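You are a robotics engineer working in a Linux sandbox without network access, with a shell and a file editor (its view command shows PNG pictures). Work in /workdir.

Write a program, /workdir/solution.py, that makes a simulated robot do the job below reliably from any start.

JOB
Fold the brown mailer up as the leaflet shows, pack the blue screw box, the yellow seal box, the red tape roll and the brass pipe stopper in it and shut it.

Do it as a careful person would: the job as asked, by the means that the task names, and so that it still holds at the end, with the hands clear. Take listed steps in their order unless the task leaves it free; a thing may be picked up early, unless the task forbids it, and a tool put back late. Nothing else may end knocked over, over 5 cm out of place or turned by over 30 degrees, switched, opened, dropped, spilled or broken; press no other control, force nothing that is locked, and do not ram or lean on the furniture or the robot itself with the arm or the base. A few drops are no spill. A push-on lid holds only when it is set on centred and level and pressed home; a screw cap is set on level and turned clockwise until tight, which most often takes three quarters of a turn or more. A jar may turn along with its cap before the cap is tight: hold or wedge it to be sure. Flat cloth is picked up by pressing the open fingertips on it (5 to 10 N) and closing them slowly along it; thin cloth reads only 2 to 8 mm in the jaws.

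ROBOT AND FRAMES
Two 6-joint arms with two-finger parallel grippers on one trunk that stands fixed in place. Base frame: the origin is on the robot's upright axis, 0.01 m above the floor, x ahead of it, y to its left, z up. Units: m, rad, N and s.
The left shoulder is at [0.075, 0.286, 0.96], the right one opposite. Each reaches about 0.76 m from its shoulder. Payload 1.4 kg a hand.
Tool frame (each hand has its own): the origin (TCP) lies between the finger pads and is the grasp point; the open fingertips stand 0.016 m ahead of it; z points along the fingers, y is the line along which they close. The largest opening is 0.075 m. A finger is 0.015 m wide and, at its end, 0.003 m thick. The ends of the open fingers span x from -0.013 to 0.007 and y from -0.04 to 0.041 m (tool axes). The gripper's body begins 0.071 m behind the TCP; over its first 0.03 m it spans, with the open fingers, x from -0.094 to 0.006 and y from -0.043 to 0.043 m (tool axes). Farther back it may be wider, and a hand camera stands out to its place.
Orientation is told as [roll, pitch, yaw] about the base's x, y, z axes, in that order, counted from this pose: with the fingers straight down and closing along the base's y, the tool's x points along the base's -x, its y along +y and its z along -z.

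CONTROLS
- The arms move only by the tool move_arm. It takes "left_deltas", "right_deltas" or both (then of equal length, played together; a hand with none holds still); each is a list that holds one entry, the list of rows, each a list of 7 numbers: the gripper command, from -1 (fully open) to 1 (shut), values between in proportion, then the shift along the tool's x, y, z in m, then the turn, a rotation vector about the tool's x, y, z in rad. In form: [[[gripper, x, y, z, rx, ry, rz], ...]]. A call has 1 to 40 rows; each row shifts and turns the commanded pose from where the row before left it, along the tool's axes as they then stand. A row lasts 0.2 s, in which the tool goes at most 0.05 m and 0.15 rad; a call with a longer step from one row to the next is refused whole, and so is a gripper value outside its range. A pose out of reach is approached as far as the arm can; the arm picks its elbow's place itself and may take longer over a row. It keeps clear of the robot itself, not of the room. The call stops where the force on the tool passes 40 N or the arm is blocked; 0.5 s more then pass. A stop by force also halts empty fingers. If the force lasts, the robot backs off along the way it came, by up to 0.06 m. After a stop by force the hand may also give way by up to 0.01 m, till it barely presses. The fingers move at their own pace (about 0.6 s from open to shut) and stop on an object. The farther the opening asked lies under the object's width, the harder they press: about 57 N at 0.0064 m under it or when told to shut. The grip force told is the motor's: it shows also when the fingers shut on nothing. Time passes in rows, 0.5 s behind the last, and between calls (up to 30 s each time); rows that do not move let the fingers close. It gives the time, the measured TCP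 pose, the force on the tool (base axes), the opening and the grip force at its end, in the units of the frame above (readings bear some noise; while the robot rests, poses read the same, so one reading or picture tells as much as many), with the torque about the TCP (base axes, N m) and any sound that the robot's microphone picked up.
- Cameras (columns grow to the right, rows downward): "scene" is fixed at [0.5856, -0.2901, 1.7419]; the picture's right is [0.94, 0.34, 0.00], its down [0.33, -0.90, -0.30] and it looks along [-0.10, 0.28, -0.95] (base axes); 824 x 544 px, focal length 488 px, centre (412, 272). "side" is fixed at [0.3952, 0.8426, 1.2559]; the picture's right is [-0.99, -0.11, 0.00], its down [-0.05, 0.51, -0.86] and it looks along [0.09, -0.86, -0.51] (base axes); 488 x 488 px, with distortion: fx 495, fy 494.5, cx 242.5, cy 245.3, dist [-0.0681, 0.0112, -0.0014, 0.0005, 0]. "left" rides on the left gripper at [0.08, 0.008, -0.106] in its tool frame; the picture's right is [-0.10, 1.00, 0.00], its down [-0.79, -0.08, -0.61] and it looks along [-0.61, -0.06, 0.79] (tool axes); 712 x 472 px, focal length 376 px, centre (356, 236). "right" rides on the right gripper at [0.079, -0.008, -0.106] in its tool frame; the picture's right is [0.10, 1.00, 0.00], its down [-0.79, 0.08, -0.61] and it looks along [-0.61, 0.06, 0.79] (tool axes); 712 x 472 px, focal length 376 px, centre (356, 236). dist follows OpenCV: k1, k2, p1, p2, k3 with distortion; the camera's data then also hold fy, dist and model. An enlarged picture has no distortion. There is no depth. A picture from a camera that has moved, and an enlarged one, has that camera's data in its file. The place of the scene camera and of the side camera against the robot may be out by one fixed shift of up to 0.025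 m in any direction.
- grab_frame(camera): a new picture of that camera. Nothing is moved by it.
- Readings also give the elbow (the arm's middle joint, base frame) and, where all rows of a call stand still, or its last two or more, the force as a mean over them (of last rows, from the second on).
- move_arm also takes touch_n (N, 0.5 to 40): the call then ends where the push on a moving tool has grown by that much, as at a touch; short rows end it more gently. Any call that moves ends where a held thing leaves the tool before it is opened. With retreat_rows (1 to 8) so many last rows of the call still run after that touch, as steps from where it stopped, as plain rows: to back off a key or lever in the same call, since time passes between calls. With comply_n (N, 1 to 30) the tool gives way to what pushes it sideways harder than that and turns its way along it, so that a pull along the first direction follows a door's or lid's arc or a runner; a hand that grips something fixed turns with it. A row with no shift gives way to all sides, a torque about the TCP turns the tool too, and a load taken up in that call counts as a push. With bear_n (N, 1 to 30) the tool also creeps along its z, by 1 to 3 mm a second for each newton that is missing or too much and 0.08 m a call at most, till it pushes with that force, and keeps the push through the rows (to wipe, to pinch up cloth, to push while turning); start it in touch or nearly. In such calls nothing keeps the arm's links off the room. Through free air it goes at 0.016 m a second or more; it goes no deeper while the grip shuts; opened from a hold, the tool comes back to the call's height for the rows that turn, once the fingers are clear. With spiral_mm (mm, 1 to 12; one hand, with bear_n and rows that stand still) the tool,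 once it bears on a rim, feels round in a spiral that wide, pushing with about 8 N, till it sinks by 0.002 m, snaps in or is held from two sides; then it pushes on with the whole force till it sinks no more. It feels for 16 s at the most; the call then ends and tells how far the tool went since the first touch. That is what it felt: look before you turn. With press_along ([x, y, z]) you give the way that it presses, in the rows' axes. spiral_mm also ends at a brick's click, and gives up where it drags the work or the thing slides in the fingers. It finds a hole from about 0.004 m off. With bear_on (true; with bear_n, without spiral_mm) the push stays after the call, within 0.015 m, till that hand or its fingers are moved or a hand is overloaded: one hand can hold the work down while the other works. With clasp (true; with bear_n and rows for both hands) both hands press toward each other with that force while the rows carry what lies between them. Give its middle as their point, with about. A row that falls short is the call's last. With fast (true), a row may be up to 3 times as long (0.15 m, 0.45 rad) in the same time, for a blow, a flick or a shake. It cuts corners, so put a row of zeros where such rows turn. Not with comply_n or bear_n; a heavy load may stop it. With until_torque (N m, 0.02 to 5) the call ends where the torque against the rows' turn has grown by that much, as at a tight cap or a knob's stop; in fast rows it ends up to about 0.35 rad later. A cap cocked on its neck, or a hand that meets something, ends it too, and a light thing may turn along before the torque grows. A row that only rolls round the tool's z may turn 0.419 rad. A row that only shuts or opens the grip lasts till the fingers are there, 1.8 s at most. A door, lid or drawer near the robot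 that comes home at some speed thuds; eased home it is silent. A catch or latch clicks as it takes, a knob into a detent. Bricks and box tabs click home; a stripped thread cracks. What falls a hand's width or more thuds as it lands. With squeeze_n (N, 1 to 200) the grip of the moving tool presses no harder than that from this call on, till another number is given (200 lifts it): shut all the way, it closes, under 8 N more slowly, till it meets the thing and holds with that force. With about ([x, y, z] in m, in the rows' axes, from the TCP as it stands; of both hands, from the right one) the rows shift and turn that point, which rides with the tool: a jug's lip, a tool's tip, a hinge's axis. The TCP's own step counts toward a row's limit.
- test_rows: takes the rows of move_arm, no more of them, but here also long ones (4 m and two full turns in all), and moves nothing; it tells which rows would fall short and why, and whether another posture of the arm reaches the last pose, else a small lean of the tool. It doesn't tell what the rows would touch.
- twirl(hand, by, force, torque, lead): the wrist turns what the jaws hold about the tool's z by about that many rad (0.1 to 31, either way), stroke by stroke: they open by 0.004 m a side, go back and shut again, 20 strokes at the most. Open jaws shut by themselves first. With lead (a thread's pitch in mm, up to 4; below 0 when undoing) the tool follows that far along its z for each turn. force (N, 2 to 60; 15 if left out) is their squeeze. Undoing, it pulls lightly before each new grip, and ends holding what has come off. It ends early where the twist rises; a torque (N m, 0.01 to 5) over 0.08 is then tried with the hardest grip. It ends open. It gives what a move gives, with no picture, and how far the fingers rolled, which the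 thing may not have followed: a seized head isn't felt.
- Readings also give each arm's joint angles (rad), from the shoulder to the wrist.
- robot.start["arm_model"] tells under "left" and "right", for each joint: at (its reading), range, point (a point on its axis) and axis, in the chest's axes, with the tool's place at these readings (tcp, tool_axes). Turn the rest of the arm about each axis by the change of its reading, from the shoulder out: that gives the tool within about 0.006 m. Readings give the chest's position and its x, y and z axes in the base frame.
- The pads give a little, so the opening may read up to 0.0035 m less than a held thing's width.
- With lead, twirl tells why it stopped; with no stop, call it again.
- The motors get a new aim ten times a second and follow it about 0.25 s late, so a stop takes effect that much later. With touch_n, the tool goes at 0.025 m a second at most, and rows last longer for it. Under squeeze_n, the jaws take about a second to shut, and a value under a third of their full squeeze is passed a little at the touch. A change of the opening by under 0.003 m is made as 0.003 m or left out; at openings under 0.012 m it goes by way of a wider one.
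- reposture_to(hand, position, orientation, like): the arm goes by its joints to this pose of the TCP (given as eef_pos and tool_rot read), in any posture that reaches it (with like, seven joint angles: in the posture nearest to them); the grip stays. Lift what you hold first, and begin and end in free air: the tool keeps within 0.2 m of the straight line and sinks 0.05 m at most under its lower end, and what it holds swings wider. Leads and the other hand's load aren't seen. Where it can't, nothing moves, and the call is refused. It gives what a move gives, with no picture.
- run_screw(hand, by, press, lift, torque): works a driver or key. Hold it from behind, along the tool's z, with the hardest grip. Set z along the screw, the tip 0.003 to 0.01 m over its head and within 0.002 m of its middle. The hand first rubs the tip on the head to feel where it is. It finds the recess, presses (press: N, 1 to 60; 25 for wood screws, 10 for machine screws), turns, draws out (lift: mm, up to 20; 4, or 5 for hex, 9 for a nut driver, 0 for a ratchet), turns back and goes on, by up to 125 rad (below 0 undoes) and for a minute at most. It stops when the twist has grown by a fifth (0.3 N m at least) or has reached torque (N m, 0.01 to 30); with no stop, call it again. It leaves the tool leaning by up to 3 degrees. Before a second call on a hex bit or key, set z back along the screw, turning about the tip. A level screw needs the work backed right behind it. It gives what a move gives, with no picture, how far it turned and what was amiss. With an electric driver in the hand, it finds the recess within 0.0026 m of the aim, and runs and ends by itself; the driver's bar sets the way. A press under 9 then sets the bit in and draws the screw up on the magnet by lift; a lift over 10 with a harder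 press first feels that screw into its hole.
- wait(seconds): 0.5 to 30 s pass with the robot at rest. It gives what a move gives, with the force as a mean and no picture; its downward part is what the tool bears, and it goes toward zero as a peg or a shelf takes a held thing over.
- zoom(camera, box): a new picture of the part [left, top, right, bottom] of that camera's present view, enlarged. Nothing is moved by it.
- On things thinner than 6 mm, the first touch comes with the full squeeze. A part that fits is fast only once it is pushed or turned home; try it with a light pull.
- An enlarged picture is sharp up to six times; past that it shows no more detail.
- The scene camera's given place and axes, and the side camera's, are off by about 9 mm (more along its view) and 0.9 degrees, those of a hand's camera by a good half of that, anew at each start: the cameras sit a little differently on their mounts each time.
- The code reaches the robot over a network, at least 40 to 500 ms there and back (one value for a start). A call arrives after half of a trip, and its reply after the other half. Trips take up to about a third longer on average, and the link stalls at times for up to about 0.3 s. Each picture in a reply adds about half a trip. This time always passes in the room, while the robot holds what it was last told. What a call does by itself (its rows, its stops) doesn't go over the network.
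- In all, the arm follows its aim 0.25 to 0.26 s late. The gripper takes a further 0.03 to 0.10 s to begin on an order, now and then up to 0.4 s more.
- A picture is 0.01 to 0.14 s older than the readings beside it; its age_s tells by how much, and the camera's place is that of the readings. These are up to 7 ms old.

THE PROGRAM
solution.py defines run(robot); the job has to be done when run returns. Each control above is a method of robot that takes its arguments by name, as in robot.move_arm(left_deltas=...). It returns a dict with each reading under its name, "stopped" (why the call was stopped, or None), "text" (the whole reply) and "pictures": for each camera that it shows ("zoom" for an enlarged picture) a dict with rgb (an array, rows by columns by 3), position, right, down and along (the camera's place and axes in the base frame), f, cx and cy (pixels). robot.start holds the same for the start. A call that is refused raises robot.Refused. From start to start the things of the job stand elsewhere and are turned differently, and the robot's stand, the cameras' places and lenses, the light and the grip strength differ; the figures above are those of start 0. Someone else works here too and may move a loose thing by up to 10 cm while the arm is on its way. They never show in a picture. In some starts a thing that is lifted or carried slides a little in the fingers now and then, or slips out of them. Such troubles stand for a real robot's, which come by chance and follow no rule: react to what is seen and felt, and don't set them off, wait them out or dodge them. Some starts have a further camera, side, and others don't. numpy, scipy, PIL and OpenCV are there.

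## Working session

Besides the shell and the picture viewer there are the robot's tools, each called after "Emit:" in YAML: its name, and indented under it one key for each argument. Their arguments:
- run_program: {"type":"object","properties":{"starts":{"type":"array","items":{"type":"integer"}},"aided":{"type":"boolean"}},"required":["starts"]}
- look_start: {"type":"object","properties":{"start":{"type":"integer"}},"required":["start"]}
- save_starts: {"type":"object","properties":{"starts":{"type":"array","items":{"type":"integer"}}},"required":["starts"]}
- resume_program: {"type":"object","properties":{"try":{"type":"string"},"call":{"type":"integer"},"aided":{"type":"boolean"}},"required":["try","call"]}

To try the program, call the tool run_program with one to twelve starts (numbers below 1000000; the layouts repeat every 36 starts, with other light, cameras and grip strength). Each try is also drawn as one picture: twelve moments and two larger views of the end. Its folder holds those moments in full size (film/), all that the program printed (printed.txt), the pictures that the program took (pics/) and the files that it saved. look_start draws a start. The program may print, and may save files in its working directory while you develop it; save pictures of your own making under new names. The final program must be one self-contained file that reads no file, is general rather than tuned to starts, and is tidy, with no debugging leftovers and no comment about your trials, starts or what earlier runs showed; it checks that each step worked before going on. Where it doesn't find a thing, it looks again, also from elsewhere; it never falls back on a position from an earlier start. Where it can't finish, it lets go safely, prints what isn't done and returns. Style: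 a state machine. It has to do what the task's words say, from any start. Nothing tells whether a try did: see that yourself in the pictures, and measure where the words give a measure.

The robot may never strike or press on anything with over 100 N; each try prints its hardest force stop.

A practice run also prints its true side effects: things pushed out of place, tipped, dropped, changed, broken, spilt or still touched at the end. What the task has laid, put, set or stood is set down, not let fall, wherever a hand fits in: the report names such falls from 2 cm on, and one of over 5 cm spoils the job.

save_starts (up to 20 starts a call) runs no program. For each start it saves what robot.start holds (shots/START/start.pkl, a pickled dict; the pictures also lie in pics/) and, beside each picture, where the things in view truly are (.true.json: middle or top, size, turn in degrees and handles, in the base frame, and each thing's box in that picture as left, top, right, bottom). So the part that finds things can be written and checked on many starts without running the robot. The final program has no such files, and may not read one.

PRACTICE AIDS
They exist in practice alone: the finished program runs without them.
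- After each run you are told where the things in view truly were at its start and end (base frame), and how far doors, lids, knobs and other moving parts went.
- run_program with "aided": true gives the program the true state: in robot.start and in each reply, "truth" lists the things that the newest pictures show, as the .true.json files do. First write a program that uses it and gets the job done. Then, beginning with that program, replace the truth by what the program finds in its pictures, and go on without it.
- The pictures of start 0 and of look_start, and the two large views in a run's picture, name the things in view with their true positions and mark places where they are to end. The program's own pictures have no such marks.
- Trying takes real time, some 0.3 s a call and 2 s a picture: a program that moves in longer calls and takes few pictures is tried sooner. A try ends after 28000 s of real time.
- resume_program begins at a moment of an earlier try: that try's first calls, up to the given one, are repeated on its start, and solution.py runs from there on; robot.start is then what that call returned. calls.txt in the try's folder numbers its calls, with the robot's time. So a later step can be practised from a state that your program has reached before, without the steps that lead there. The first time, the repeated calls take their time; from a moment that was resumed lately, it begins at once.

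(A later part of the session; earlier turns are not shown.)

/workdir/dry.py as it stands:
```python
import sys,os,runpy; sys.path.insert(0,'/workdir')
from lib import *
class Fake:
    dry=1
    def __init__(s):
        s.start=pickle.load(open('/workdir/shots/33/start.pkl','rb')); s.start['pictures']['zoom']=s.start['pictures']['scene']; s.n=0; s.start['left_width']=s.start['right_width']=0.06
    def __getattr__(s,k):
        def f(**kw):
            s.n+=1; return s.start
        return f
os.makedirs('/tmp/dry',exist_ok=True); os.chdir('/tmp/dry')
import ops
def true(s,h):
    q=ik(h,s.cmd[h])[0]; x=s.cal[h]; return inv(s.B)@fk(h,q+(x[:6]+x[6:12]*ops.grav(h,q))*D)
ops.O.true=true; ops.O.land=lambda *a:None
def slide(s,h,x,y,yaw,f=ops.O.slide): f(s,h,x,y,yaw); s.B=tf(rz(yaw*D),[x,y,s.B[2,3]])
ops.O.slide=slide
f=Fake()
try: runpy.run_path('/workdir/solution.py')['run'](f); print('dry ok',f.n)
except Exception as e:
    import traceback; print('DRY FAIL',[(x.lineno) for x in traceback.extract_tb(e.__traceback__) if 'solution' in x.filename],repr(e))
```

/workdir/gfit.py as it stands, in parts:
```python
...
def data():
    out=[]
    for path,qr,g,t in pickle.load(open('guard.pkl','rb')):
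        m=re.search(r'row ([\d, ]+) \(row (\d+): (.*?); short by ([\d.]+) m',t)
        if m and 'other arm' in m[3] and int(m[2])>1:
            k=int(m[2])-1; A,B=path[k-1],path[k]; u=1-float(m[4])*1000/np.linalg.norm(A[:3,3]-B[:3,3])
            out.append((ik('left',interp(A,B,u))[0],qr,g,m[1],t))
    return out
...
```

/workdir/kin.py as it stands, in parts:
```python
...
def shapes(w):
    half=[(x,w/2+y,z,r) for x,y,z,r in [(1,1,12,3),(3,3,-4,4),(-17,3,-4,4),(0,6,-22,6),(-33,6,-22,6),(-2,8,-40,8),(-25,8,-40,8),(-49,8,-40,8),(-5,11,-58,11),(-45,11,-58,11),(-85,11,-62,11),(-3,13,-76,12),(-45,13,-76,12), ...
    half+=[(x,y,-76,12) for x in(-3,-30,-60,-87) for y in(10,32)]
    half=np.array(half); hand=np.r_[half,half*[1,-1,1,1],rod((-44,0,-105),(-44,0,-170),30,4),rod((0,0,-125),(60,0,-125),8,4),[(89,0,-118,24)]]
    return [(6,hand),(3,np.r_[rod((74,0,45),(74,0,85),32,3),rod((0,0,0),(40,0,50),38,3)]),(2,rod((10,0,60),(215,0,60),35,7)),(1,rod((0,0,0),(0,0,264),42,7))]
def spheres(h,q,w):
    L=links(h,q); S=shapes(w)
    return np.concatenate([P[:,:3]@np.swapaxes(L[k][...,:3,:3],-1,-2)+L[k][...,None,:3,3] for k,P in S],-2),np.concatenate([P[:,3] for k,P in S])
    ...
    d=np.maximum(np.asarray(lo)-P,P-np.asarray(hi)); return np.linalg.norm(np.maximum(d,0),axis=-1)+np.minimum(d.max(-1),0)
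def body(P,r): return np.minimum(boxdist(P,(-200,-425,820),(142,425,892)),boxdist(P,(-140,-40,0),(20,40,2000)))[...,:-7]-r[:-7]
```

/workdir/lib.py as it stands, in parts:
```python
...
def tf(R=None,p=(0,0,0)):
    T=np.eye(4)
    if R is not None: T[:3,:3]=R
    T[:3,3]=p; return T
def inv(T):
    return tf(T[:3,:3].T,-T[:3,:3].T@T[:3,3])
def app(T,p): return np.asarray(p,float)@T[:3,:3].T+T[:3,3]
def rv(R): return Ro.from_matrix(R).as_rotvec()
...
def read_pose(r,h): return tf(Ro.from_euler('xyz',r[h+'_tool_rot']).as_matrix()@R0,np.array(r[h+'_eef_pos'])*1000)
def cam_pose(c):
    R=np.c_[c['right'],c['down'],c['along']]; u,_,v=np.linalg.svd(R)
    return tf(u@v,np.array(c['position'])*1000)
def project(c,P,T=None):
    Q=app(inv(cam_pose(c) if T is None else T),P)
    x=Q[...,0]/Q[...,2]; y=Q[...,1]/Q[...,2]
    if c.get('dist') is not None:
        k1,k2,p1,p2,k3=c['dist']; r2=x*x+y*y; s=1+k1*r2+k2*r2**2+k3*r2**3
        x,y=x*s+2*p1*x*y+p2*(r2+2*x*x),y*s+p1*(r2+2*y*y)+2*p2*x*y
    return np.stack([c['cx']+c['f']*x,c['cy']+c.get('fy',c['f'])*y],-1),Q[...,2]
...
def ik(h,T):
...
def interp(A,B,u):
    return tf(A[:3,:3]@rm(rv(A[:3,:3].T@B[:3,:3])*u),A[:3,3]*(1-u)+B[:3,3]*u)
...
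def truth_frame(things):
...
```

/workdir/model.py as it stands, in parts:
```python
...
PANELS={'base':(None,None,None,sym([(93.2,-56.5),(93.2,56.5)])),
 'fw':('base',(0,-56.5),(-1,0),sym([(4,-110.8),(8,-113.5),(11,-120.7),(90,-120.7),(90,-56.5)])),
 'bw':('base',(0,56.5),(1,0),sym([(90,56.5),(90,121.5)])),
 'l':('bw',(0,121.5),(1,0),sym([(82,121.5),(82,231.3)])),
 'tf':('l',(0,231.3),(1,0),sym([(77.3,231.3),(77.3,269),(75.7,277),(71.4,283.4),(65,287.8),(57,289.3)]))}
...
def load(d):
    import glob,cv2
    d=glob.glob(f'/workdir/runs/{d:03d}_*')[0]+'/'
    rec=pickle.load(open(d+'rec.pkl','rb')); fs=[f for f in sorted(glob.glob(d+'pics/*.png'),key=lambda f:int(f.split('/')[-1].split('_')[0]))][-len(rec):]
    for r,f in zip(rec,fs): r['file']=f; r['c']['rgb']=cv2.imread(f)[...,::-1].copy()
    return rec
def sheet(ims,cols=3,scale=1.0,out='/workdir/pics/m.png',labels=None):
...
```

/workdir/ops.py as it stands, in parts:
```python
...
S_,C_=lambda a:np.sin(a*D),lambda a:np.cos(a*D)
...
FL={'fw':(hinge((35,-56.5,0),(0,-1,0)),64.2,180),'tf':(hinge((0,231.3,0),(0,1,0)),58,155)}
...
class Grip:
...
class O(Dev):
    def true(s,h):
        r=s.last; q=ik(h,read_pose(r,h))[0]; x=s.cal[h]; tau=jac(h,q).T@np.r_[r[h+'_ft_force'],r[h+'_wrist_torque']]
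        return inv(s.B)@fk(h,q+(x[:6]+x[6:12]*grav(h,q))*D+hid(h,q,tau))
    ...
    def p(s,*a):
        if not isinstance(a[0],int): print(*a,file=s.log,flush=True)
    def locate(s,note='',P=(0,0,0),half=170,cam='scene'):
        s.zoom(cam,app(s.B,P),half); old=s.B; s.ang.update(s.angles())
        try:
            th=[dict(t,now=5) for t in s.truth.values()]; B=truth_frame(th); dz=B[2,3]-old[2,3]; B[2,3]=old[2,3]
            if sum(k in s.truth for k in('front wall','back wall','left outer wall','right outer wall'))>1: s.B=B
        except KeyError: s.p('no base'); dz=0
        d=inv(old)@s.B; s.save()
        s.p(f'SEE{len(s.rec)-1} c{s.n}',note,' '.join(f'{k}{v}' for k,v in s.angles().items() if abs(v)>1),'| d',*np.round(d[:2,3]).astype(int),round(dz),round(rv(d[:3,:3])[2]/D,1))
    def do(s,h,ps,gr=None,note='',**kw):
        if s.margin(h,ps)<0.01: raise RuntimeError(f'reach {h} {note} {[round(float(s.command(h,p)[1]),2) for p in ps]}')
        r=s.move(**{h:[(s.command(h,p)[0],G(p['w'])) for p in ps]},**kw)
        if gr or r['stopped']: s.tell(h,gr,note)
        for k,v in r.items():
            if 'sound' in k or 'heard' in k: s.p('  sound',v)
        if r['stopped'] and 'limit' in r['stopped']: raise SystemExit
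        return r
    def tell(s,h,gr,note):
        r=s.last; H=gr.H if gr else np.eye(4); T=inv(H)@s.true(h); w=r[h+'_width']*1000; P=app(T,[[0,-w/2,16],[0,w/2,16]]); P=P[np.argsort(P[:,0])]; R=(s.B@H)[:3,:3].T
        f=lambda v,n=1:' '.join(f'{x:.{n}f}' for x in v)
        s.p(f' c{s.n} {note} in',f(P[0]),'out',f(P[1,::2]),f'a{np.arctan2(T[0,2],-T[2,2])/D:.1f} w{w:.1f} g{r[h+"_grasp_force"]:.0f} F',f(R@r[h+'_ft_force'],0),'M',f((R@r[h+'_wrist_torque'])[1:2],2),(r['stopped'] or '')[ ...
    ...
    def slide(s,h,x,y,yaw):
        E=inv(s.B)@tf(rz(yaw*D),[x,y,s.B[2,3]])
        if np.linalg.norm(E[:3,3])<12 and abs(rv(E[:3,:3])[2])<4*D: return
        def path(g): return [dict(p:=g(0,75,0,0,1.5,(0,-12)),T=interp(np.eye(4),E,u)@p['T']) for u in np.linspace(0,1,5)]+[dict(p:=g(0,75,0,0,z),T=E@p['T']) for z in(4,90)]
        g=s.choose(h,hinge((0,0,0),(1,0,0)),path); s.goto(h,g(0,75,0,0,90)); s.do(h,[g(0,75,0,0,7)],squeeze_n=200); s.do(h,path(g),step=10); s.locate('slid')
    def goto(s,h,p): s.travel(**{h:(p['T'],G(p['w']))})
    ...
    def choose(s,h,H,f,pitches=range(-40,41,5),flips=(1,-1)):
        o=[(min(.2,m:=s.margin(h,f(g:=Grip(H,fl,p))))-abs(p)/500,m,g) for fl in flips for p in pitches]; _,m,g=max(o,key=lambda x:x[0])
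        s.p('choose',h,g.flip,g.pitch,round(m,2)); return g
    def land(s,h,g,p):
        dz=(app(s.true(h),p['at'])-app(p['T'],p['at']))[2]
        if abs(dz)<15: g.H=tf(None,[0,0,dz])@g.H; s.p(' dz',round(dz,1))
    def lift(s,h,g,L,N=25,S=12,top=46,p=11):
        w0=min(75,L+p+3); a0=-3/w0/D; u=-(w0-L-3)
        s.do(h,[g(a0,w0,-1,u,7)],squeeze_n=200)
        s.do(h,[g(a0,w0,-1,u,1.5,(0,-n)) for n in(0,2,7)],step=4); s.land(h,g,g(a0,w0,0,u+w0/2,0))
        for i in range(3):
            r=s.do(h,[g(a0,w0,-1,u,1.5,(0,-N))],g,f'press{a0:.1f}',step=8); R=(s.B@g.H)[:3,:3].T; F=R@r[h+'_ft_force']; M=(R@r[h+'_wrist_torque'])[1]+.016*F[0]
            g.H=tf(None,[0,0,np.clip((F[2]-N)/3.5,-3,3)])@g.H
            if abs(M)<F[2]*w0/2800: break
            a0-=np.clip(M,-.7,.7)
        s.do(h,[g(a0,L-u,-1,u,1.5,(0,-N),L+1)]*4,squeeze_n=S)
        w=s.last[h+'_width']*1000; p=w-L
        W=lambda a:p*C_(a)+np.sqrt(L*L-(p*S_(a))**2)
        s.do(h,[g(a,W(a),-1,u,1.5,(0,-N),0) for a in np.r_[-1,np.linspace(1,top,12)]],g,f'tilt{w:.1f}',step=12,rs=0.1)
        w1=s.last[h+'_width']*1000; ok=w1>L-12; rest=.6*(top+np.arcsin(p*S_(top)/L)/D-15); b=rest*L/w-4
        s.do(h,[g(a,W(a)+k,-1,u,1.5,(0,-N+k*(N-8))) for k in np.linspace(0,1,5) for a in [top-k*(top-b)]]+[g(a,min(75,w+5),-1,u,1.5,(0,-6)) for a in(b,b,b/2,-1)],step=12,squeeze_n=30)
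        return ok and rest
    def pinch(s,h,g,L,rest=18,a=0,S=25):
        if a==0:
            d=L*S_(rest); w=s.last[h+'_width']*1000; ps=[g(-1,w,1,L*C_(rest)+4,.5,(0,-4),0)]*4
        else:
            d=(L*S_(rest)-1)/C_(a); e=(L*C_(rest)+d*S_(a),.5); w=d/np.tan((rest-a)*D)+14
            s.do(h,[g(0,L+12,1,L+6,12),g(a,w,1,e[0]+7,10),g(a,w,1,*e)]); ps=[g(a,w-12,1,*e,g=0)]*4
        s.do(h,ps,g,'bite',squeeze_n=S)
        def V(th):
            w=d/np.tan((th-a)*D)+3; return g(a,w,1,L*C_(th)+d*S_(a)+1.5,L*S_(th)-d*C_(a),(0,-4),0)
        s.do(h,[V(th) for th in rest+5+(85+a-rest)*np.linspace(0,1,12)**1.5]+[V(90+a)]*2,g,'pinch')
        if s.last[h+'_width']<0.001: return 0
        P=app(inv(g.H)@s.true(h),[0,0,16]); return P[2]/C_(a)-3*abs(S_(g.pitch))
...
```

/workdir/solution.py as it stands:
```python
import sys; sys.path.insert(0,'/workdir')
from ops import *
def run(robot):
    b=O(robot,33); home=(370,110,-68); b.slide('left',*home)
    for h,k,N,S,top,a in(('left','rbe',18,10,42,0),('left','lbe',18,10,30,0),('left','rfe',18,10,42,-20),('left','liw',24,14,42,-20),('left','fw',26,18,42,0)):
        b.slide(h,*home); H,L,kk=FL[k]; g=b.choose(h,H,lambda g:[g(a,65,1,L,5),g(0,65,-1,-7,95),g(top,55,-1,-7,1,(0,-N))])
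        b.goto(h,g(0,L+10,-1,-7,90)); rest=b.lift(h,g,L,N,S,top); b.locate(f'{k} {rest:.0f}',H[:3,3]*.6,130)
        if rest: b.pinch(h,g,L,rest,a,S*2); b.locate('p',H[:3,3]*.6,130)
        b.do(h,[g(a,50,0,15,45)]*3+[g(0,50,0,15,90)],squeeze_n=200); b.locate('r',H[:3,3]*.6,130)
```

Emit:
resume_program:
  try: "006_start33"
  call: 1
  aided: true

```text
start 33: the program ran to its end; ended at 103 s after 48 calls; force stops 0; side effects: order box front is still touched; picture: runs/034_start33/film.png
truly, at the start (base frame, m): brown mailer middle [0.355, 0.037, 0.753], turned -67.0 degrees; blue screw box middle [0.567, -0.235, 0.764], turned 122.0 degrees; brown mailer inside top [0.359, 0.039, 0.755], turned -67.0 degrees; yellow seal box middle [0.546, -0.317, 0.764], turned 122.0 degrees; red tape roll middle [0.655, -0.261, 0.764], turned 118.0 degrees; brass pipe stopper middle [0.627, -0.192, 0.766], turned 118.0 degrees; brown mailer front wall middle [0.274, 0.002, 0.753], turned to 0.0 degrees (shut 90.0, open 0.0); brown mailer left front ear middle [0.23, 0.109, 0.753], turned to -0.0 degrees (shut 90.0, open 0.0); brown mailer left outer wall middle [0.306, 0.153, 0.753], turned to -0.0 degrees (shut 90.0, open 0.0); brown mailer left wall top middle [0.292, 0.186, 0.753], turned to 0.0 degrees (shut 90.0, open 0.0); brown mailer right front ear middle [0.32, -0.103, 0.753], turned to -0.0 degrees (shut 90.0, open 0.0); brown mailer back wall middle [0.438, 0.072, 0.753], turned to -0.0 degrees (shut 90.0, open 0.0); brown mailer left inner wall middle [0.279, 0.219, 0.753], turned to 0.0 degrees (shut 90.0, open 0.0); brown mailer left back ear middle [0.391, 0.177, 0.753], turned to 0.0 degrees (shut 90.0, open 0.0); brown mailer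 right outer wall middle [0.405, -0.079, 0.753], turned to -0.0 degrees (shut 90.0, open 0.0); brown mailer right inner wall middle [0.432, -0.145, 0.753], turned to 0.0 degrees (shut 90.0, open 0.0)
truly, at the end (base frame, m): brown mailer middle [0.346, 0.123, 0.753], turned -70.0 degrees; blue screw box middle [0.567, -0.235, 0.764], turned 122.0 degrees; brown mailer inside top [0.35, 0.124, 0.755], turned -70.0 degrees; yellow seal box middle [0.546, -0.317, 0.764], turned 122.0 degrees; red tape roll middle [0.655, -0.261, 0.764], turned 118.0 degrees; brass pipe stopper middle [0.627, -0.192, 0.766], turned 118.0 degrees; brown mailer right front ear middle [0.303, -0.015, 0.758], turned to 10.5 degrees (shut 90.0, open 0.0); brown mailer right outer wall middle [0.389, 0.004, 0.753], turned to 0.0 degrees (shut 90.0, open 0.0); brown mailer front wall middle [0.263, 0.092, 0.753], turned to 0.0 degrees (shut 90.0, open 0.0); brown mailer right wall top middle [0.402, -0.029, 0.753], turned to 0.0 degrees (shut 90.0, open 0.0); brown mailer right inner wall middle [0.414, -0.063, 0.753], turned to 0.0 degrees (shut 90.0, open 0.0); brown mailer right back ear middle [0.467, 0.048, 0.767], turned to 32.1 degrees (shut 90.0, open 0.0); brown mailer back wall middle [0.43, 0.153, 0.753], turned to -0.0 degrees (shut 90.0, open 0.0); brown mailer left front ear middle [0.224, 0.201, 0.753], turned to 0.1 degrees (shut 90.0, open 0.0); brown mailer left outer wall middle [0.303, 0.241, 0.753], turned to -0.0 degrees (shut 90.0, open 0.0); brown mailer right lid wing middle [0.548, 0.084, 0.753], turned to 0.1 degrees (shut 90.0, open 0.0)
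truly, parts that move: brown mailer front wall turns from 90 (shut) to 0 (open) degrees: 0 at the start, 0 to 0 on the way, 0 at the end; brown mailer left front ear turns from 90 (shut) to 0 (open) degrees: -0 at the start, -0 to 0.1 on the way, 0.1 at the end; brown mailer left outer wall turns from 90 (shut) to 0 (open) degrees: -0 at the start, -0 to -0 on the way, -0 at the end; brown mailer left wall top turns from 90 (shut) to 0 (open) degrees: 0 at the start, 0 to 0 on the way, 0 at the end; brown mailer right front ear turns from 90 (shut) to 0 (open) degrees: -0 at the start, -0 to 10.5 on the way, 10.5 at the end; brown mailer back wall turns from 90 (shut) to 0 (open) degrees: -0 at the start, -0 to -0 on the way, -0 at the end; brown mailer left inner wall turns from 90 (shut) to 0 (open) degrees: 0 at the start, 0 to 0 on the way, 0 at the end; brown mailer left back ear turns from 90 (shut) to 0 (open) degrees: 0 at the start, -0.3 to 0 on the way, 0 at the end
```

```bash
cd /workdir && ./lg | grep -v -e dz -e slid
```

```text
choose left -1 0 0.57
choose left -1 0 0.57
choose left -1 15 0.2
 c13 press-2.6 in -10.2 2.3 1.3 out 55.5 -1.0 a-2.0 w65.7 g0 F -2 1 19 M 0.04 
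 c15 tilt60.4 in -5.3 2.1 4.8 out 30.0 37.1 a42.4 w47.9 g9 F 5 2 14 M 0.02 
SEE2 c17 rbe 20 rbe9 | d -10 -2 0 0.0
 c18 bite in 8.7 2.8 7.5 out 40.6 7.3 a-0.2 w31.9 g14 F 3 1 10 M 0.33 
 c19 pinch in 0.2 2.4 39.7 out 5.5 39.8 a0.7 w5.3 g21 F 2 1 10 M 0.24 
SEE3 c20 p rbe66 | d -14 -7 0 0.8
SEE4 c22 r rbe32 | d -6 -1 0 0.2
choose left -1 0 0.57
choose left 1 0 0.43
 c30 press-2.6 in -10.4 -4.7 0.5 out 55.0 -1.4 a-1.6 w65.4 g0 F -5 -1 22 M -0.62 
 c31 press-1.9 in -10.2 -4.2 -1.0 out 55.2 -2.6 a-1.3 w65.4 g0 F -5 -0 16 M -0.43 
 c32 press-1.4 in -10.0 -4.3 -1.4 out 55.4 -2.0 a-0.5 w65.4 g0 F -4 -0 15 M -0.39 
 c34 tilt55.5 in 4.1 -2.9 1.4 out 6.7 2.8 a27.3 w3.0 g0 F 2 3 7 M -0.03 
SEE6 c36 lbe 0  | d 2 1 0 0.5
SEE7 c38 r  | d 0 0 0 0.2
choose left -1 0 0.57
choose left 1 -10 0.09
 c46 press-2.6 in -8.2 3.6 1.9 out 56.8 -0.3 a-2.0 w65.0 g0 F -5 0 20 M -0.66 
 c47 press-1.9 in -7.7 5.5 1.0 out 57.3 -0.4 a-1.1 w65.0 g0 F 1 2 20 M 0.32 
  !! left hand out of reach, approached as far as the arm can: row 13 (row 13: the arm would meet the robot's body; short by 0.004 m and 0.035 rad)
```

```bash
cd /workdir
python3 - <<'E'
import pickle,re,collections
from lib import *
import kin
np.set_printoptions(precision=0,suppress=True,linewidth=200)
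d=pickle.load(open('guard0.pkl','rb'))+pickle.load(open('guard.pkl','rb')); print(len(d),collections.Counter(re.sub(r'[\d.]+','',(re.search(r'\(row \d+: (.*?);',x[-1]) or [0,'ok'])[1]) for x in d))
for path,qr,g,t in d:
    m=re.search(r'\(row (\d+): (.*?); short by ([\d.]+) m',t)
    if m and 'body' in m[2] and int(m[1])>1:
        k=int(m[1])-1; A,B=path[k-1],path[k]; u=1-float(m[3])*1000/np.linalg.norm(A[:3,3]-B[:3,3]); q=ik('left',interp(A,B,u))[0]
        P,r=kin.spheres('left',q,(1-g)*37.5); c=kin.body(P,r); i=c.argmin(); print(i,round(c[i]),P[i],r[i],end=' | ')
print(len(r))
E
```

```text
Traceback (most recent call last):
  File "<stdin>", line 5, in <module>
  File "<stdin>", line 5, in <genexpr>
TypeError: expected string or bytes-like object, got 'dict'
```

```bash
cd /workdir && python3 - <<'E'
import pickle,re,collections
from lib import *
import kin
np.set_printoptions(precision=0,suppress=True,linewidth=200)
d0=pickle.load(open('guard0.pkl','rb')); print([type(x).__name__ for x in d0[0]])
d=[(*x[:-1],x[-1]['text']) for x in d0]+pickle.load(open('guard.pkl','rb'))
for path,qr,g,t in d:
    m=re.search(r'\(row (\d+): (.*?); short by ([\d.]+) m',t)
    if m and 'body' in m[2] and int(m[1])>1:
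        k=int(m[1])-1; A,B=path[k-1],path[k]; u=1-float(m[3])*1000/np.linalg.norm(A[:3,3]-B[:3,3]); q=ik('left',interp(A,B,u))[0]
        P,r=kin.spheres('left',q,(1-g)*37.5); c=kin.body(P,r); i=c.argmin(); print(i,round(c[i]),P[i],r[i],end=' | ')
E
```

```text
['dict', 'dict', 'int', 'dict']Traceback (most recent call last):
  File "<stdin>", line 10, in <module>
KeyError: 22
```

```bash
cd /workdir && grep -l guard runs/*/solution.py; cat $(grep -l guard runs/*/solution.py | head -1) | head -30
```

```text
runs/022_start33/solution.py
runs/023_start33/solution.py
import sys; sys.path.insert(0,'/workdir')
from dev import *
def rows(A,Ts,g):
    o=[]
    for T in Ts:
        d=inv(A)@T; A=T; o.append([g,*(d[:3,3]/1000).tolist(),*rv(d[:3,:3]).tolist()])
    return [o]
def run(robot):
    b=Dev(robot,33); rng=np.random.default_rng(0); out=[]
    H={'left':tf(rz(-.3)@R0,[380,220,900]),'right':tf(rz(.3)@R0,[380,-220,900])}
    b.travel(**{h:(inv(b.B)@H[h],1) for h in H}); t0=time.time()
    def ori(h): 
        v=rng.normal(size=2)*25*D; return rm([*v,0])@rz((-.7 if h=='left' else .7)+rng.uniform(-100,100)*D)@R0
    for g in (1,-1):
      b.move(**{h:[(b.cmd[h],g)]*4 for h in H})
      n0=len(out)
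      while len(out)<n0+250:
        P=np.array([rng.uniform(280,450),rng.uniform(-100,200),rng.uniform(770,850)])
        R={h:ori(h) for h in H}; d=unit([rng.normal()*.6,1,rng.normal()*.3]); off=rng.normal(size=3)*25
        if len(out)%5==4:
            h=('left','right')[len(out)%2]; y=rng.uniform(-150,450)*(1 if h=='left' else -1); z=rng.uniform(760,900)
            path={h:[tf(R[h],[x,y,z]) for x in np.linspace(380,100,40)]}
        else:
            path={h:[tf(R[h],P+s*(d*u+off/2)) for u in np.linspace(170,0,40)] for h,s in (('left',1),('right',-1))}
        if min(ik(h,T)[1] for h in path for T in path[h][:25:4])<0.1: continue
        try: r=robot.test_rows(**{h+'_deltas':rows(b.cmd[h],path[h],g) for h in path})
        except robot.Refused as e: b.p(e); continue
        out.append((path,dict(b.cmd),g,{k:v for k,v in r.items() if k not in('truth','pictures')}))
        if time.time()-t0>900: break
    pickle.dump(out,open('/workdir/guard.pkl','wb')); b.p(time.time()-t0)
```

```bash
cd /workdir && cat > bodyfit.py <<'E'
import pickle,re,collections
from lib import *
import kin
np.set_printoptions(precision=0,suppress=True,linewidth=200)
out=collections.defaultdict(list)
for paths,cmd,g,r in pickle.load(open('guard0.pkl','rb')):
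    if len(paths)>1: continue
    (h,path),=paths.items(); t=r['text']
    m=re.search(r'\(row (\d+): (.*?); short by ([\d.]+) m',t)
    if m and 'body' in m[2] and int(m[1])>1:
        k=int(m[1])-1; A,B=path[k-1],path[k]; u=1-float(m[3])*1000/np.linalg.norm(A[:3,3]-B[:3,3]); q=ik(h,interp(A,B,u))[0]
        P,r=kin.spheres(h,q,(1-g)*37.5); c=kin.body(P,r); i=c.argmin(); out[int(i)].append((round(c[i]),*P[i].astype(int).tolist()))
S=np.concatenate([P for k,P in kin.shapes(75)])
for i in sorted(out): print(i,S[i],len(out[i]),sorted(out[i])[::max(1,len(out[i])//3)])
E
python3 bodyfit.py
```

```text
0 [ 1. 38. 12.  3.] 5 [(-24, 114, -198, 871), (23, 167, -158, 841), (24, 169, 24, 837), (26, 171, -380, 851), (28, 171, 202, 811)]
1 [ 3. 40. -4.  4.] 5 [(10, 155, -67, 886), (18, 163, 98, 876), (23, 168, -91, 842), (24, 169, 91, 821), (24, 170, 89, 855)]
3 [  0.  44. -22.   6.] 2 [(-2, 145, 215, 886), (22, 170, 425, 896)]
4 [-33.  44. -22.   6.] 2 [(4, 146, -148, 901), (7, 147, -184, 903)]
5 [ -2.  46. -40.   8.] 1 [(16, 164, 122, 899)]
8 [ -5.  48. -58.  11.] 2 [(17, 169, -10, 892), (22, 174, 334, 894)]
9 [-45.  48. -58.  11.] 2 [(-3, 148, -168, 896), (17, 169, -234, 898)]
10 [-85.  48. -62.  11.] 3 [(-4, 148, 14, 892), (-1, 152, -92, 893), (16, 160, -175, 911)]
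11 [ -3.  50. -76.  12.] 1 [(2, 149, 93, 903)]
12 [-45.  50. -76.  12.] 1 [(23, 177, -43, 829)]
13 [-87.  50. -76.  12.] 1 [(23, 177, 17, 862)]
15 [ -3.  32. -76.  12.] 3 [(3, 157, -194, 892), (15, 169, 6, 873), (19, 172, -326, 829)]
17 [-30.  32. -76.  12.] 1 [(22, 176, -427, 854)]
21 [-87.  32. -76.  12.] 1 [(11, 165, 39, 883)]
22 [  1. -38.  12.   3.] 7 [(-22, 103, -57, 872), (-9, 112, 347, 885), (-5, 140, -177, 885), (24, 168, -61, 813)]
23 [  3. -40.  -4.   4.] 1 [(24, 169, -85, 834)]
25 [  0. -44. -22.   6.] 1 [(16, 164, 164, 894)]
26 [-33. -44. -22.   6.] 1 [(-5, 142, 32, 892)]
27 [ -2. -46. -40.   8.] 1 [(13, 163, -115, 890)]
29 [-49. -46. -40.   8.] 1 [(7, 157, -103, 891)]
30 [ -5. -48. -58.  11.] 2 [(10, 161, 47, 898), (11, 157, 276, 906)]
32 [-85. -48. -62.  11.] 1 [(-5, 132, 105, 898)]
33 [ -3. -50. -76.  12.] 2 [(-1, 152, 169, 888), (0, 153, 284, 894)]
35 [-87. -50. -76.  12.] 1 [(22, 175, 88, 852)]
37 [ -3. -32. -76.  12.] 1 [(16, 170, 188, 840)]
43 [-87. -32. -76.  12.] 3 [(5, 159, -47, 869), (6, 160, 279, 867), (14, 168, -8, 859)]
47 [ -44.    0. -170.   30.] 1 [(5, 177, -58, 888)]
52 [  89.    0. -118.   24.] 36 [(-37, 117, -226, 879), (-6, 119, -88, 910), (11, 176, -354, 861)]
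62 [112.   0.  60.  35.] 1 [(-19, 35, 23, 1141)]
```

```bash
cd /workdir && sed -i 's/(-200,-425,820),(142,425,892)/(-200,-432,790),(166,432,882)/; s/(-140,-40,0),(20,40,2000)/(-140,-40,0),(5,40,2000)/' kin.py && python3 - <<'E'
s=open('/workdir/ops.py').read()
i=s.index("    def lift("); j=s.index("    def pinch(")
s=s[:i]+'''    def finger(s,h,g,side):
        T=inv(g.H)@s.true(h); w=s.last[h+'_width']*1000; return app(T,[0,side*np.sign(T[0,1])*w/2,16]),np.arctan2(T[0,2],-T[2,2])/D
    def lift(s,h,g,L,N=25,S=12,top=46,p=11):
        w0=min(75,L+p+3); af=-3/w0/D; a0=af-0.8; u=-(w0-L-3)
        s.do(h,[g(a0,w0,-1,u,7)],squeeze_n=200)
        s.do(h,[g(a0,w0,-1,u,1.5,(0,-n)) for n in(0,2,7)],step=4); s.land(h,g,g(a0,w0,0,u+w0/2,0))
        for i in range(3):
            r=s.do(h,[g(a0,w0,-1,u,1.5,(0,-N))],step=8); a=s.finger(h,g,-1)[1]
            g.H=tf(None,[0,0,np.clip((r[h+'_ft_force'][2]-N)/3.5,-3,3)])@g.H
            if abs(a-af)<0.8: break
            a0-=a-af
        s.do(h,[g(a0+e,L-u,-1,u,1.5,(0,-N),L+2) for e in(0,0,.3,.6)],squeeze_n=S)
        w=s.last[h+'_width']*1000; p=w-L
        s.do(h,[g(a,w+(L-3-w)*a/top,-1,u+p*a/top,1.5,(-S*.2*S_(a),-N),0) for a in np.r_[-1,np.linspace(1,top,12)]],g,f'tilt{i} {a:.1f} {w:.1f}',step=12,rs=0.1)
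        w=s.last[h+'_width']*1000; ok=w>L-12; rest=.6*(top+3-15); u=s.finger(h,g,-1)[0][0]-1
        s.do(h,[g(a,w+(L+3-w)*k,-1,u,1.5,(0,-N+k*(N-3))) for k in np.linspace(0,1,5) for a in [top-k*(top-rest+2)]]+[g(rest-2,L+5,-1,u-1,4),g(rest/2,min(75,L+11),-1,u-7,5),g(0,min(75,L+11),-1,u-7,4)],step=12,squeeze_n=200)
        return ok and rest
'''+s[j:]
s=s.replace("if np.linalg.norm(E[:3,3])<12","if np.linalg.norm(E[:3,3])<15").replace("g(0,75,0,0,1.5,(0,-12))","g(0,75,0,0,1.5,(0,-6))")
open('/workdir/ops.py','w').write(s)
E
cat > solution.py <<'E'
import sys; sys.path.insert(0,'/workdir')
from ops import *
def run(robot):
    b=O(robot,33); home=(385,130,-68); b.slide('left',*home)
    for h,k,N,S,top,a in(('left','rbe',20,10,42,0),('left','lbe',20,10,32,0),('left','lfe',20,10,42,-20),('left','liw',24,14,42,-20),('left','rfe',20,10,32,-20)):
        b.slide(h,*home); H,L,kk=FL[k]; g=b.choose(h,H,lambda g:[g(a,65,1,L,5),g(0,65,-1,-7,95),g(top,55,-1,-7,1,(0,-N)),g(top/2,55,-1,-7,1,(0,-N))])
        try:
            b.goto(h,g(0,L+10,-1,-7,90)); rest=b.lift(h,g,L,N,S,top); b.locate(f'{k} {rest:.0f}',H[:3,3]*.6,130)
            if rest: b.pinch(h,g,L,rest,a,S*3); b.locate('p',H[:3,3]*.6,130)
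        except RuntimeError as e: b.p(str(e)[:60])
        b.do(h,[g(0,50,0,15,45)]*3+[g(0,50,0,15,90)],squeeze_n=200)
E
python3 dry.py; grep -e choose -e reach /tmp/dry/log.txt
```

```text
dry ok 62
choose left -1 0 0.51
choose left -1 15 0.21
choose left 1 0 0.29
choose left 1 20 0.14
reach left  [-0.0, 0.13, 0.27, 0.39, 0.51, 0.49, 0.61, 0.77]
choose left 1 5 0.2
choose left 1 -5 0.12
reach left  [0.02, 0.04, 0.05, 0.07, 0.08, 0.08, 0.09, 0.11]
```

```bash
cd /workdir && sed -i "s/('left','lfe',20,10,42,-20)/('left','llw',22,12,32,-20)/; s/('left','rfe',20,10,32,-20)/('left','fw',27,18,42,0)/" solution.py && python3 dry.py; grep -e choose -e reach /tmp/dry/log.txt
```

```text
dry ok 69
choose left -1 0 0.51
choose left -1 15 0.21
choose left 1 0 0.29
choose left 1 -15 0.25
choose left 1 5 0.2
choose left -1 5 0.2
reach left  [-0.21, 0.08, 0.28, 0.45, 0.6, 0.58, 0.72, 0.9]
```

Emit:
resume_program:
  try: "006_start33"
  call: 1
  aided: true

```text
start 33: the program ran to its end; ended at 142 s after 64 calls; force stops 0; side effects: none; picture: runs/035_start33/film.png
truly, at the start (base frame, m): brown mailer middle [0.355, 0.037, 0.753], turned -67.0 degrees; blue screw box middle [0.567, -0.235, 0.764], turned 122.0 degrees; brown mailer inside top [0.359, 0.039, 0.755], turned -67.0 degrees; yellow seal box middle [0.546, -0.317, 0.764], turned 122.0 degrees; red tape roll middle [0.655, -0.261, 0.764], turned 118.0 degrees; brass pipe stopper middle [0.627, -0.192, 0.766], turned 118.0 degrees; brown mailer front wall middle [0.274, 0.002, 0.753], turned to 0.0 degrees (shut 90.0, open 0.0); brown mailer left front ear middle [0.23, 0.109, 0.753], turned to -0.0 degrees (shut 90.0, open 0.0); brown mailer left outer wall middle [0.306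, 0.153, 0.753], turned to -0.0 degrees (shut 90.0, open 0.0); brown mailer left wall top middle [0.292, 0.186, 0.753], turned to 0.0 degrees (shut 90.0, open 0.0); brown mailer right front ear middle [0.32, -0.103, 0.753], turned to -0.0 degrees (shut 90.0, open 0.0); brown mailer back wall middle [0.438, 0.072, 0.753], turned to -0.0 degrees (shut 90.0, open 0.0); brown mailer left inner wall middle [0.279, 0.219, 0.753], turned to 0.0 degrees (shut 90.0, open 0.0); brown mailer left back ear middle [0.391, 0.177, 0.753], turned to 0.0 degrees (shut 90.0, open 0.0); brown mailer right outer wall middle [0.405, -0.079, 0.753], turned to -0.0 degrees (shut 90.0, open 0.0); brown mailer right inner wall middle [0.432, -0.145, 0.753], turned to 0.0 degrees (shut 90.0, open 0.0)
truly, at the end (base frame, m): brown mailer middle [0.382, 0.122, 0.753], turned -71.0 degrees; blue screw box middle [0.567, -0.235, 0.764], turned 122.0 degrees; brown mailer inside top [0.385, 0.123, 0.755], turned -71.0 degrees; yellow seal box middle [0.546, -0.317, 0.764], turned 122.0 degrees; red tape roll middle [0.655, -0.261, 0.764], turned 118.0 degrees; brass pipe stopper middle [0.627, -0.192, 0.766], turned 118.0 degrees; brown mailer front wall middle [0.298, 0.093, 0.753], turned to 0.1 degrees (shut 90.0, open 0.0); brown mailer right front ear middle [0.336, -0.016, 0.753], turned to 0.1 degrees (shut 90.0, open 0.0); brown mailer right outer wall middle [0.422, 0.002, 0.753], turned to 0.0 degrees (shut 90.0, open 0.0); brown mailer right wall top middle [0.434, -0.032, 0.753], turned to -0.0 degrees (shut 90.0, open 0.0); brown mailer left front ear middle [0.262, 0.202, 0.753], turned to 0.0 degrees (shut 90.0, open 0.0); brown mailer back wall middle [0.466, 0.15, 0.753],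 turned to -0.0 degrees (shut 90.0, open 0.0); brown mailer right back ear middle [0.499, 0.048, 0.771], turned to 44.1 degrees (shut 90.0, open 0.0); brown mailer left outer wall middle [0.341, 0.241, 0.753], turned to 0.1 degrees (shut 90.0, open 0.0); brown mailer right inner wall middle [0.445, -0.065, 0.753], turned to -0.0 degrees (shut 90.0, open 0.0); brown mailer left wall top middle [0.329, 0.275, 0.754], turned to 0.6 degrees (shut 90.0, open 0.0)
truly, parts that move: brown mailer front wall turns from 90 (shut) to 0 (open) degrees: 0 at the start, -0.3 to 0.1 on the way, 0.1 at the end; brown mailer left front ear turns from 90 (shut) to 0 (open) degrees: -0 at the start, -0 to -0 on the way, 0 at the end; brown mailer left outer wall turns from 90 (shut) to 0 (open) degrees: -0 at the start, -0 to 0.1 on the way, 0.1 at the end; brown mailer left wall top turns from 90 (shut) to 0 (open) degrees: 0 at the start, 0 to 0.6 on the way, 0.6 at the end; brown mailer right front ear turns from 90 (shut) to 0 (open) degrees: -0 at the start, -0 to 0.1 on the way, 0.1 at the end; brown mailer back wall turns from 90 (shut) to 0 (open) degrees: -0 at the start, -0 to -0 on the way, -0 at the end; brown mailer left inner wall turns from 90 (shut) to 0 (open) degrees: 0 at the start, 0 to 0 on the way, -0 at the end; brown mailer left back ear turns from 90 (shut) to 0 (open) degrees: 0 at the start, -0.2 to 0.1 on the way, 0.1 at the end
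```

```bash
cd /workdir && ./lg | grep -v -e dz -e slid -e choose
```

```text
 c15 tilt0 -1.9 60.0 in 0.4 3.2 4.1 out 34.7 36.4 a43.2 w47.1 g5 F 5 1 19 M 0.01 
SEE2 c17 rbe 18 rbe19 | d -3 0 0 -0.3
 c18 bite in 7.7 3.0 8.8 out 37.7 8.3 a-0.9 w30.0 g18 F 2 -0 11 M 0.36 
 c19 pinch in -7.8 2.6 38.3 out -5.5 38.2 a-1.6 w2.3 g31 F 1 1 6 M 0.10 
SEE3 c20 p rbe88 | d -7 -2 0 0.3
 c31 tilt0 -2.3 54.7 in 4.9 -1.5 -0.1 out 4.9 -0.1 a29.7 w0.0 g28 F 4 3 8 M -0.11 
SEE5 c33 lbe 0  | d 0 2 0 -0.2
 c44 tilt0 -2.2 58.5 in 0.3 1.5 -0.5 out 0.3 -0.5 a28.5 w0.0 g0 F -1 -1 14 M -0.10 
SEE7 c46 llw 0 rbe44 | d 0 -1 0 0.2
 c53 tilt0 -1.8 63.1 in -4.1 -7.5 0.1 out 3.7 6.2 a37.8 w9.9 g0 F 5 3 13 M -0.12 
SEE8 c55 liw 0 rbe44 | d 5 5 0 0.0
 c62 tilt0 -1.9 65.4 in -1.7 -1.9 -0.4 out -1.7 -0.4 a36.7 w0.0 g26 F 2 1 13 M -0.14 
SEE9 c64 fw 0 rbe44 | d 0 3 0 0.2
```

```bash
cd /workdir && cat > st.py <<'E'
import sys,os
from ops import *
class Fake: 
    dry=1; start=pickle.load(open('/workdir/shots/33/start.pkl','rb'))
run,h,k=int(sys.argv[1]),sys.argv[2],sys.argv[3]
st=pickle.load(open(f'/workdir/runs/{run:03d}_start33/st.pkl','rb')); os.chdir('/tmp/dry'); b=O(Fake(),33); b.log=sys.stdout
for n in eval(sys.argv[4]):
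    if n in st: b.cmd,b.g,b.B,b.ang,b.last=st[n]; b.n=n; b.tell(h,Grip(FL[k][0],1,0) if k in FL else None,'')
E
python3 st.py 35 left rbe "range(11,15)"; python3 st.py 35 left lbe "range(27,31)";python3 st.py 35 left llw "range(40,44)"; python3 st.py 35 left liw "range(49,53)"; python3 st.py 35 left fw "range(58,62)"
```

```text
 c11  in -10.7 3.0 10.7 out 55.3 7.2 a-3.1 w66.1 g0 F 0 0 0 M 0.01 
 c12  in -10.1 1.4 3.9 out 55.5 0.8 a-2.8 w65.7 g0 F -2 -0 8 M -0.25 
 c13  in -7.3 4.0 4.6 out 58.1 2.7 a-1.9 w65.4 g0 F -3 2 24 M -0.32 
 c14  in -4.6 3.1 4.3 out 55.4 2.5 a-1.8 w60.0 g8 F 1 1 23 M 0.75 
 c27  in -11.4 -2.2 9.9 out 54.2 5.9 a-3.6 w65.7 g0 F 0 1 1 M -0.01 
 c28  in -12.0 -2.0 3.1 out 53.6 -0.3 a-2.9 w65.7 g0 F -2 -0 10 M -0.34 
 c29  in -12.1 -4.1 2.6 out 53.3 0.0 a-2.3 w65.4 g0 F -6 -1 23 M -0.67 
 c30  in -1.4 -2.5 0.3 out 53.3 -0.4 a-0.8 w54.7 g0 F -5 -1 20 M -0.50 
 c40  in -11.2 -3.3 11.7 out 58.6 7.6 a-3.3 w69.9 g0 F -0 -2 -1 M -0.00 
 c41  in -12.2 -2.4 5.4 out 57.2 1.7 a-3.0 w69.5 g0 F -3 -1 12 M -0.41 
 c42  in -11.3 -3.0 5.5 out 57.8 3.1 a-2.2 w69.2 g0 F -6 -2 27 M -0.81 
 c43  in -0.6 -1.5 1.4 out 57.9 1.2 a-0.4 w58.5 g0 F -5 -2 21 M -0.51 
 c49  in -11.1 -1.9 9.7 out 63.8 6.1 a-2.8 w74.9 g0 F 1 0 1 M -0.00 
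 c50  in -10.7 -2.5 4.3 out 63.7 0.6 a-2.8 w74.5 g0 F -3 -1 14 M -0.52 
 c51  in -10.8 -5.8 2.7 out 63.2 0.5 a-1.8 w74.1 g0 F -8 -1 27 M -0.91 
 c52  in -0.1 -3.3 0.2 out 63.0 0.3 a0.0 w63.1 g0 F -2 1 17 M -0.04 
 c58  in -9.5 0.2 11.2 out 64.1 7.3 a-3.0 w73.7 g0 F -0 -1 1 M -0.04 
 c59  in -8.7 1.9 6.2 out 64.6 3.0 a-2.5 w73.3 g0 F -2 1 14 M -0.50 
 c60  in -7.6 -0.4 2.6 out 65.4 0.2 a-1.9 w73.0 g0 F -9 -1 26 M -0.77 
 c61  in -0.8 1.8 2.6 out 64.6 2.2 a-0.4 w65.4 g0 F -6 2 27 M -0.49 
```

```bash
cd /workdir
python3 - <<'E'
from model import *
a=load(26); b=load(29); c=load(35)
ims=[r['c']['rgb'] for r in a if r['cam']=='left'][::3]+[b[-1]['c']['rgb'],c[-1]['c']['rgb']]
sheet(ims,2,0.9)
E
```

```text
(no output)
```

View /workdir/pics/m.png

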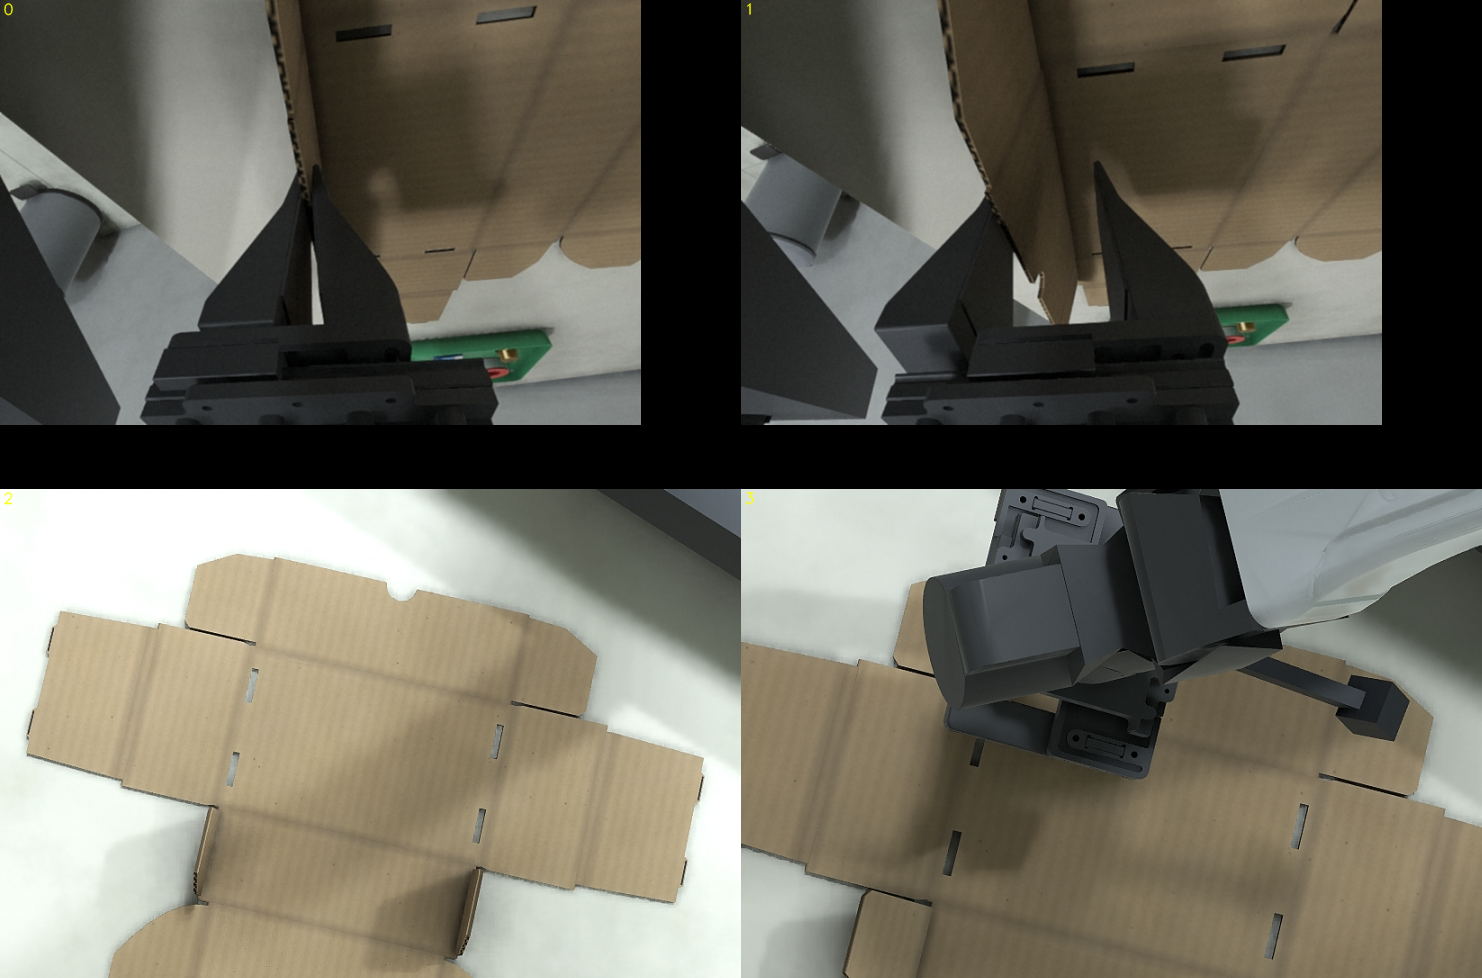

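```bash
cd /workdir && python3 - <<'E'
from model import *
import cv2
np.set_printoptions(precision=2,suppress=True,linewidth=200)
out={}
for s in range(38):
    d=pickle.load(open(f'shots/{s}/start.pkl','rb')); B=truth_frame(json.load(open(f'shots/{s}/pics/000_scene.true.json'))['things'])
    for cam in('scene','left','right'):
        c=d['pictures'][cam]; f=cv2.GaussianBlur(c['rgb'].astype(np.float32),(0,0),1.); ch=np.log((f[...,0]+3)/(f[...,2]+3)); cg=np.log((f[...,1]+3)**2/(f[...,2]+3)/(f[...,0]+3))/2; m=np.zeros(ch.shape,np.uint8)
        for n,(_,_,_,poly) in PANELS.items():
            uv,z=project(c,app(B,np.c_[poly,np.zeros(len(poly))]))
            if z.min()>20: cv2.fillPoly(m,[uv.astype(np.int32)],1)
        lum=f.mean(-1); t=(m==0)&(lum>90)&(f.max(-1)<250); k=np.median(ch[t]); kg=np.median(cg[t]); cm=(cv2.erode(m,np.ones((15,15)))>0)&(ch>k+.15)&(lum>30)
        if cm.sum()>1500: out.setdefault(cam,[]).append([k,np.percentile(ch[(m==0)&(lum>40)],85)-k,*np.percentile(ch[cm],[5,50,95])-k,*np.percentile(cg[cm],[5,95])-kg,np.median(lum[cm]),c['f'],*ch.shape])
for cam,o in out.items(): print(cam,len(o));print(np.percentile(o,[0,10,50,90,100],axis=0))
print({k:v for k,v in d.items() if 'chest' in k}, d['pictures']['left'].keys())
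for s in range(0,38,8):
    d=pickle.load(open(f'shots/{s}/start.pkl','rb')); X=inv(read_pose(d,'left'))@cam_pose(d['pictures']['left']); print(d['chest position'],X[:3,3],rv(X[:3,:3]),[c.get('dist') is not None for c in d['pictures'].values()])
E
```

```text
scene 38
[[ -0.07   0.02   0.24   0.32   0.35   0.     0.03  61.81 406.6  544.   824.  ]
 [ -0.03   0.03   0.27   0.34   0.38   0.01   0.03  75.1  460.77 544.   824.  ]
 [  0.07   0.04   0.32   0.36   0.4    0.01   0.04  90.4  568.9  544.   824.  ]
 [  0.15   0.06   0.34   0.38   0.46   0.02   0.07 106.72 747.3  544.   824.  ]
 [  0.24   0.33   0.36   0.4    0.49   0.02   0.08 122.   747.3  544.   824.  ]]
left 38
[[ -0.05   0.01   0.28   0.33   0.35   0.     0.03  71.72 376.3  472.   712.  ]
 [ -0.02   0.02   0.29   0.33   0.36   0.01   0.03  77.56 376.3  472.   712.  ]
 [  0.08   0.02   0.31   0.34   0.36   0.01   0.03  97.55 376.3  472.   712.  ]
 [  0.17   0.04   0.32   0.35   0.39   0.01   0.04 112.52 376.3  472.   712.  ]
 [  0.23   0.05   0.33   0.37   0.41   0.01   0.04 128.5  376.3  472.   712.  ]]
right 26
[[ -0.05   0.02   0.25   0.33   0.36   0.01   0.03  86.83 376.3  472.   712.  ]
 [ -0.01   0.02   0.3    0.33   0.37   0.01   0.03  98.35 376.3  472.   712.  ]
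 [  0.07   0.03   0.31   0.34   0.37   0.01   0.04 108.17 376.3  472.   712.  ]
 [  0.13   0.07   0.32   0.37   0.4    0.02   0.04 136.63 376.3  472.   712.  ]
 [  0.18   0.08   0.33   0.38   0.42   0.02   0.05 161.32 376.3  472.   712.  ]]
{'chest position': [-0.0, -0.0001, 0.9601], 'chest axes': [[1.0, -0.0001, 0.0], [0.0001, 1.0, 0.0], [0.0, 0.0, 1.0]]} dict_keys(['position', 'right', 'down', 'along', 'f', 'cx', 'cy', 'age_s', 'rgb'])
[0.0001, -0.0, 0.9599] [  80.3     6.24 -105.66] [-0.5  -0.55  1.6 ] [False, False, False, True]
[-0.0001, 0.0, 0.9602] [  80.22    6.14 -105.71] [-0.5  -0.55  1.6 ] [False, False, False, True]
[-0.0, -0.0001, 0.9599] [  79.81    6.58 -105.86] [-0.49 -0.55  1.6 ] [False, False, False, True]
[-0.0, 0.0, 0.9601] [  79.82    6.04 -105.72] [-0.5  -0.55  1.6 ] [False, False, False, True]
[0.0001, 0.0001, 0.9602] [  80.12    6.66 -105.81] [-0.5  -0.55  1.6 ] [False, False, False, True]
```

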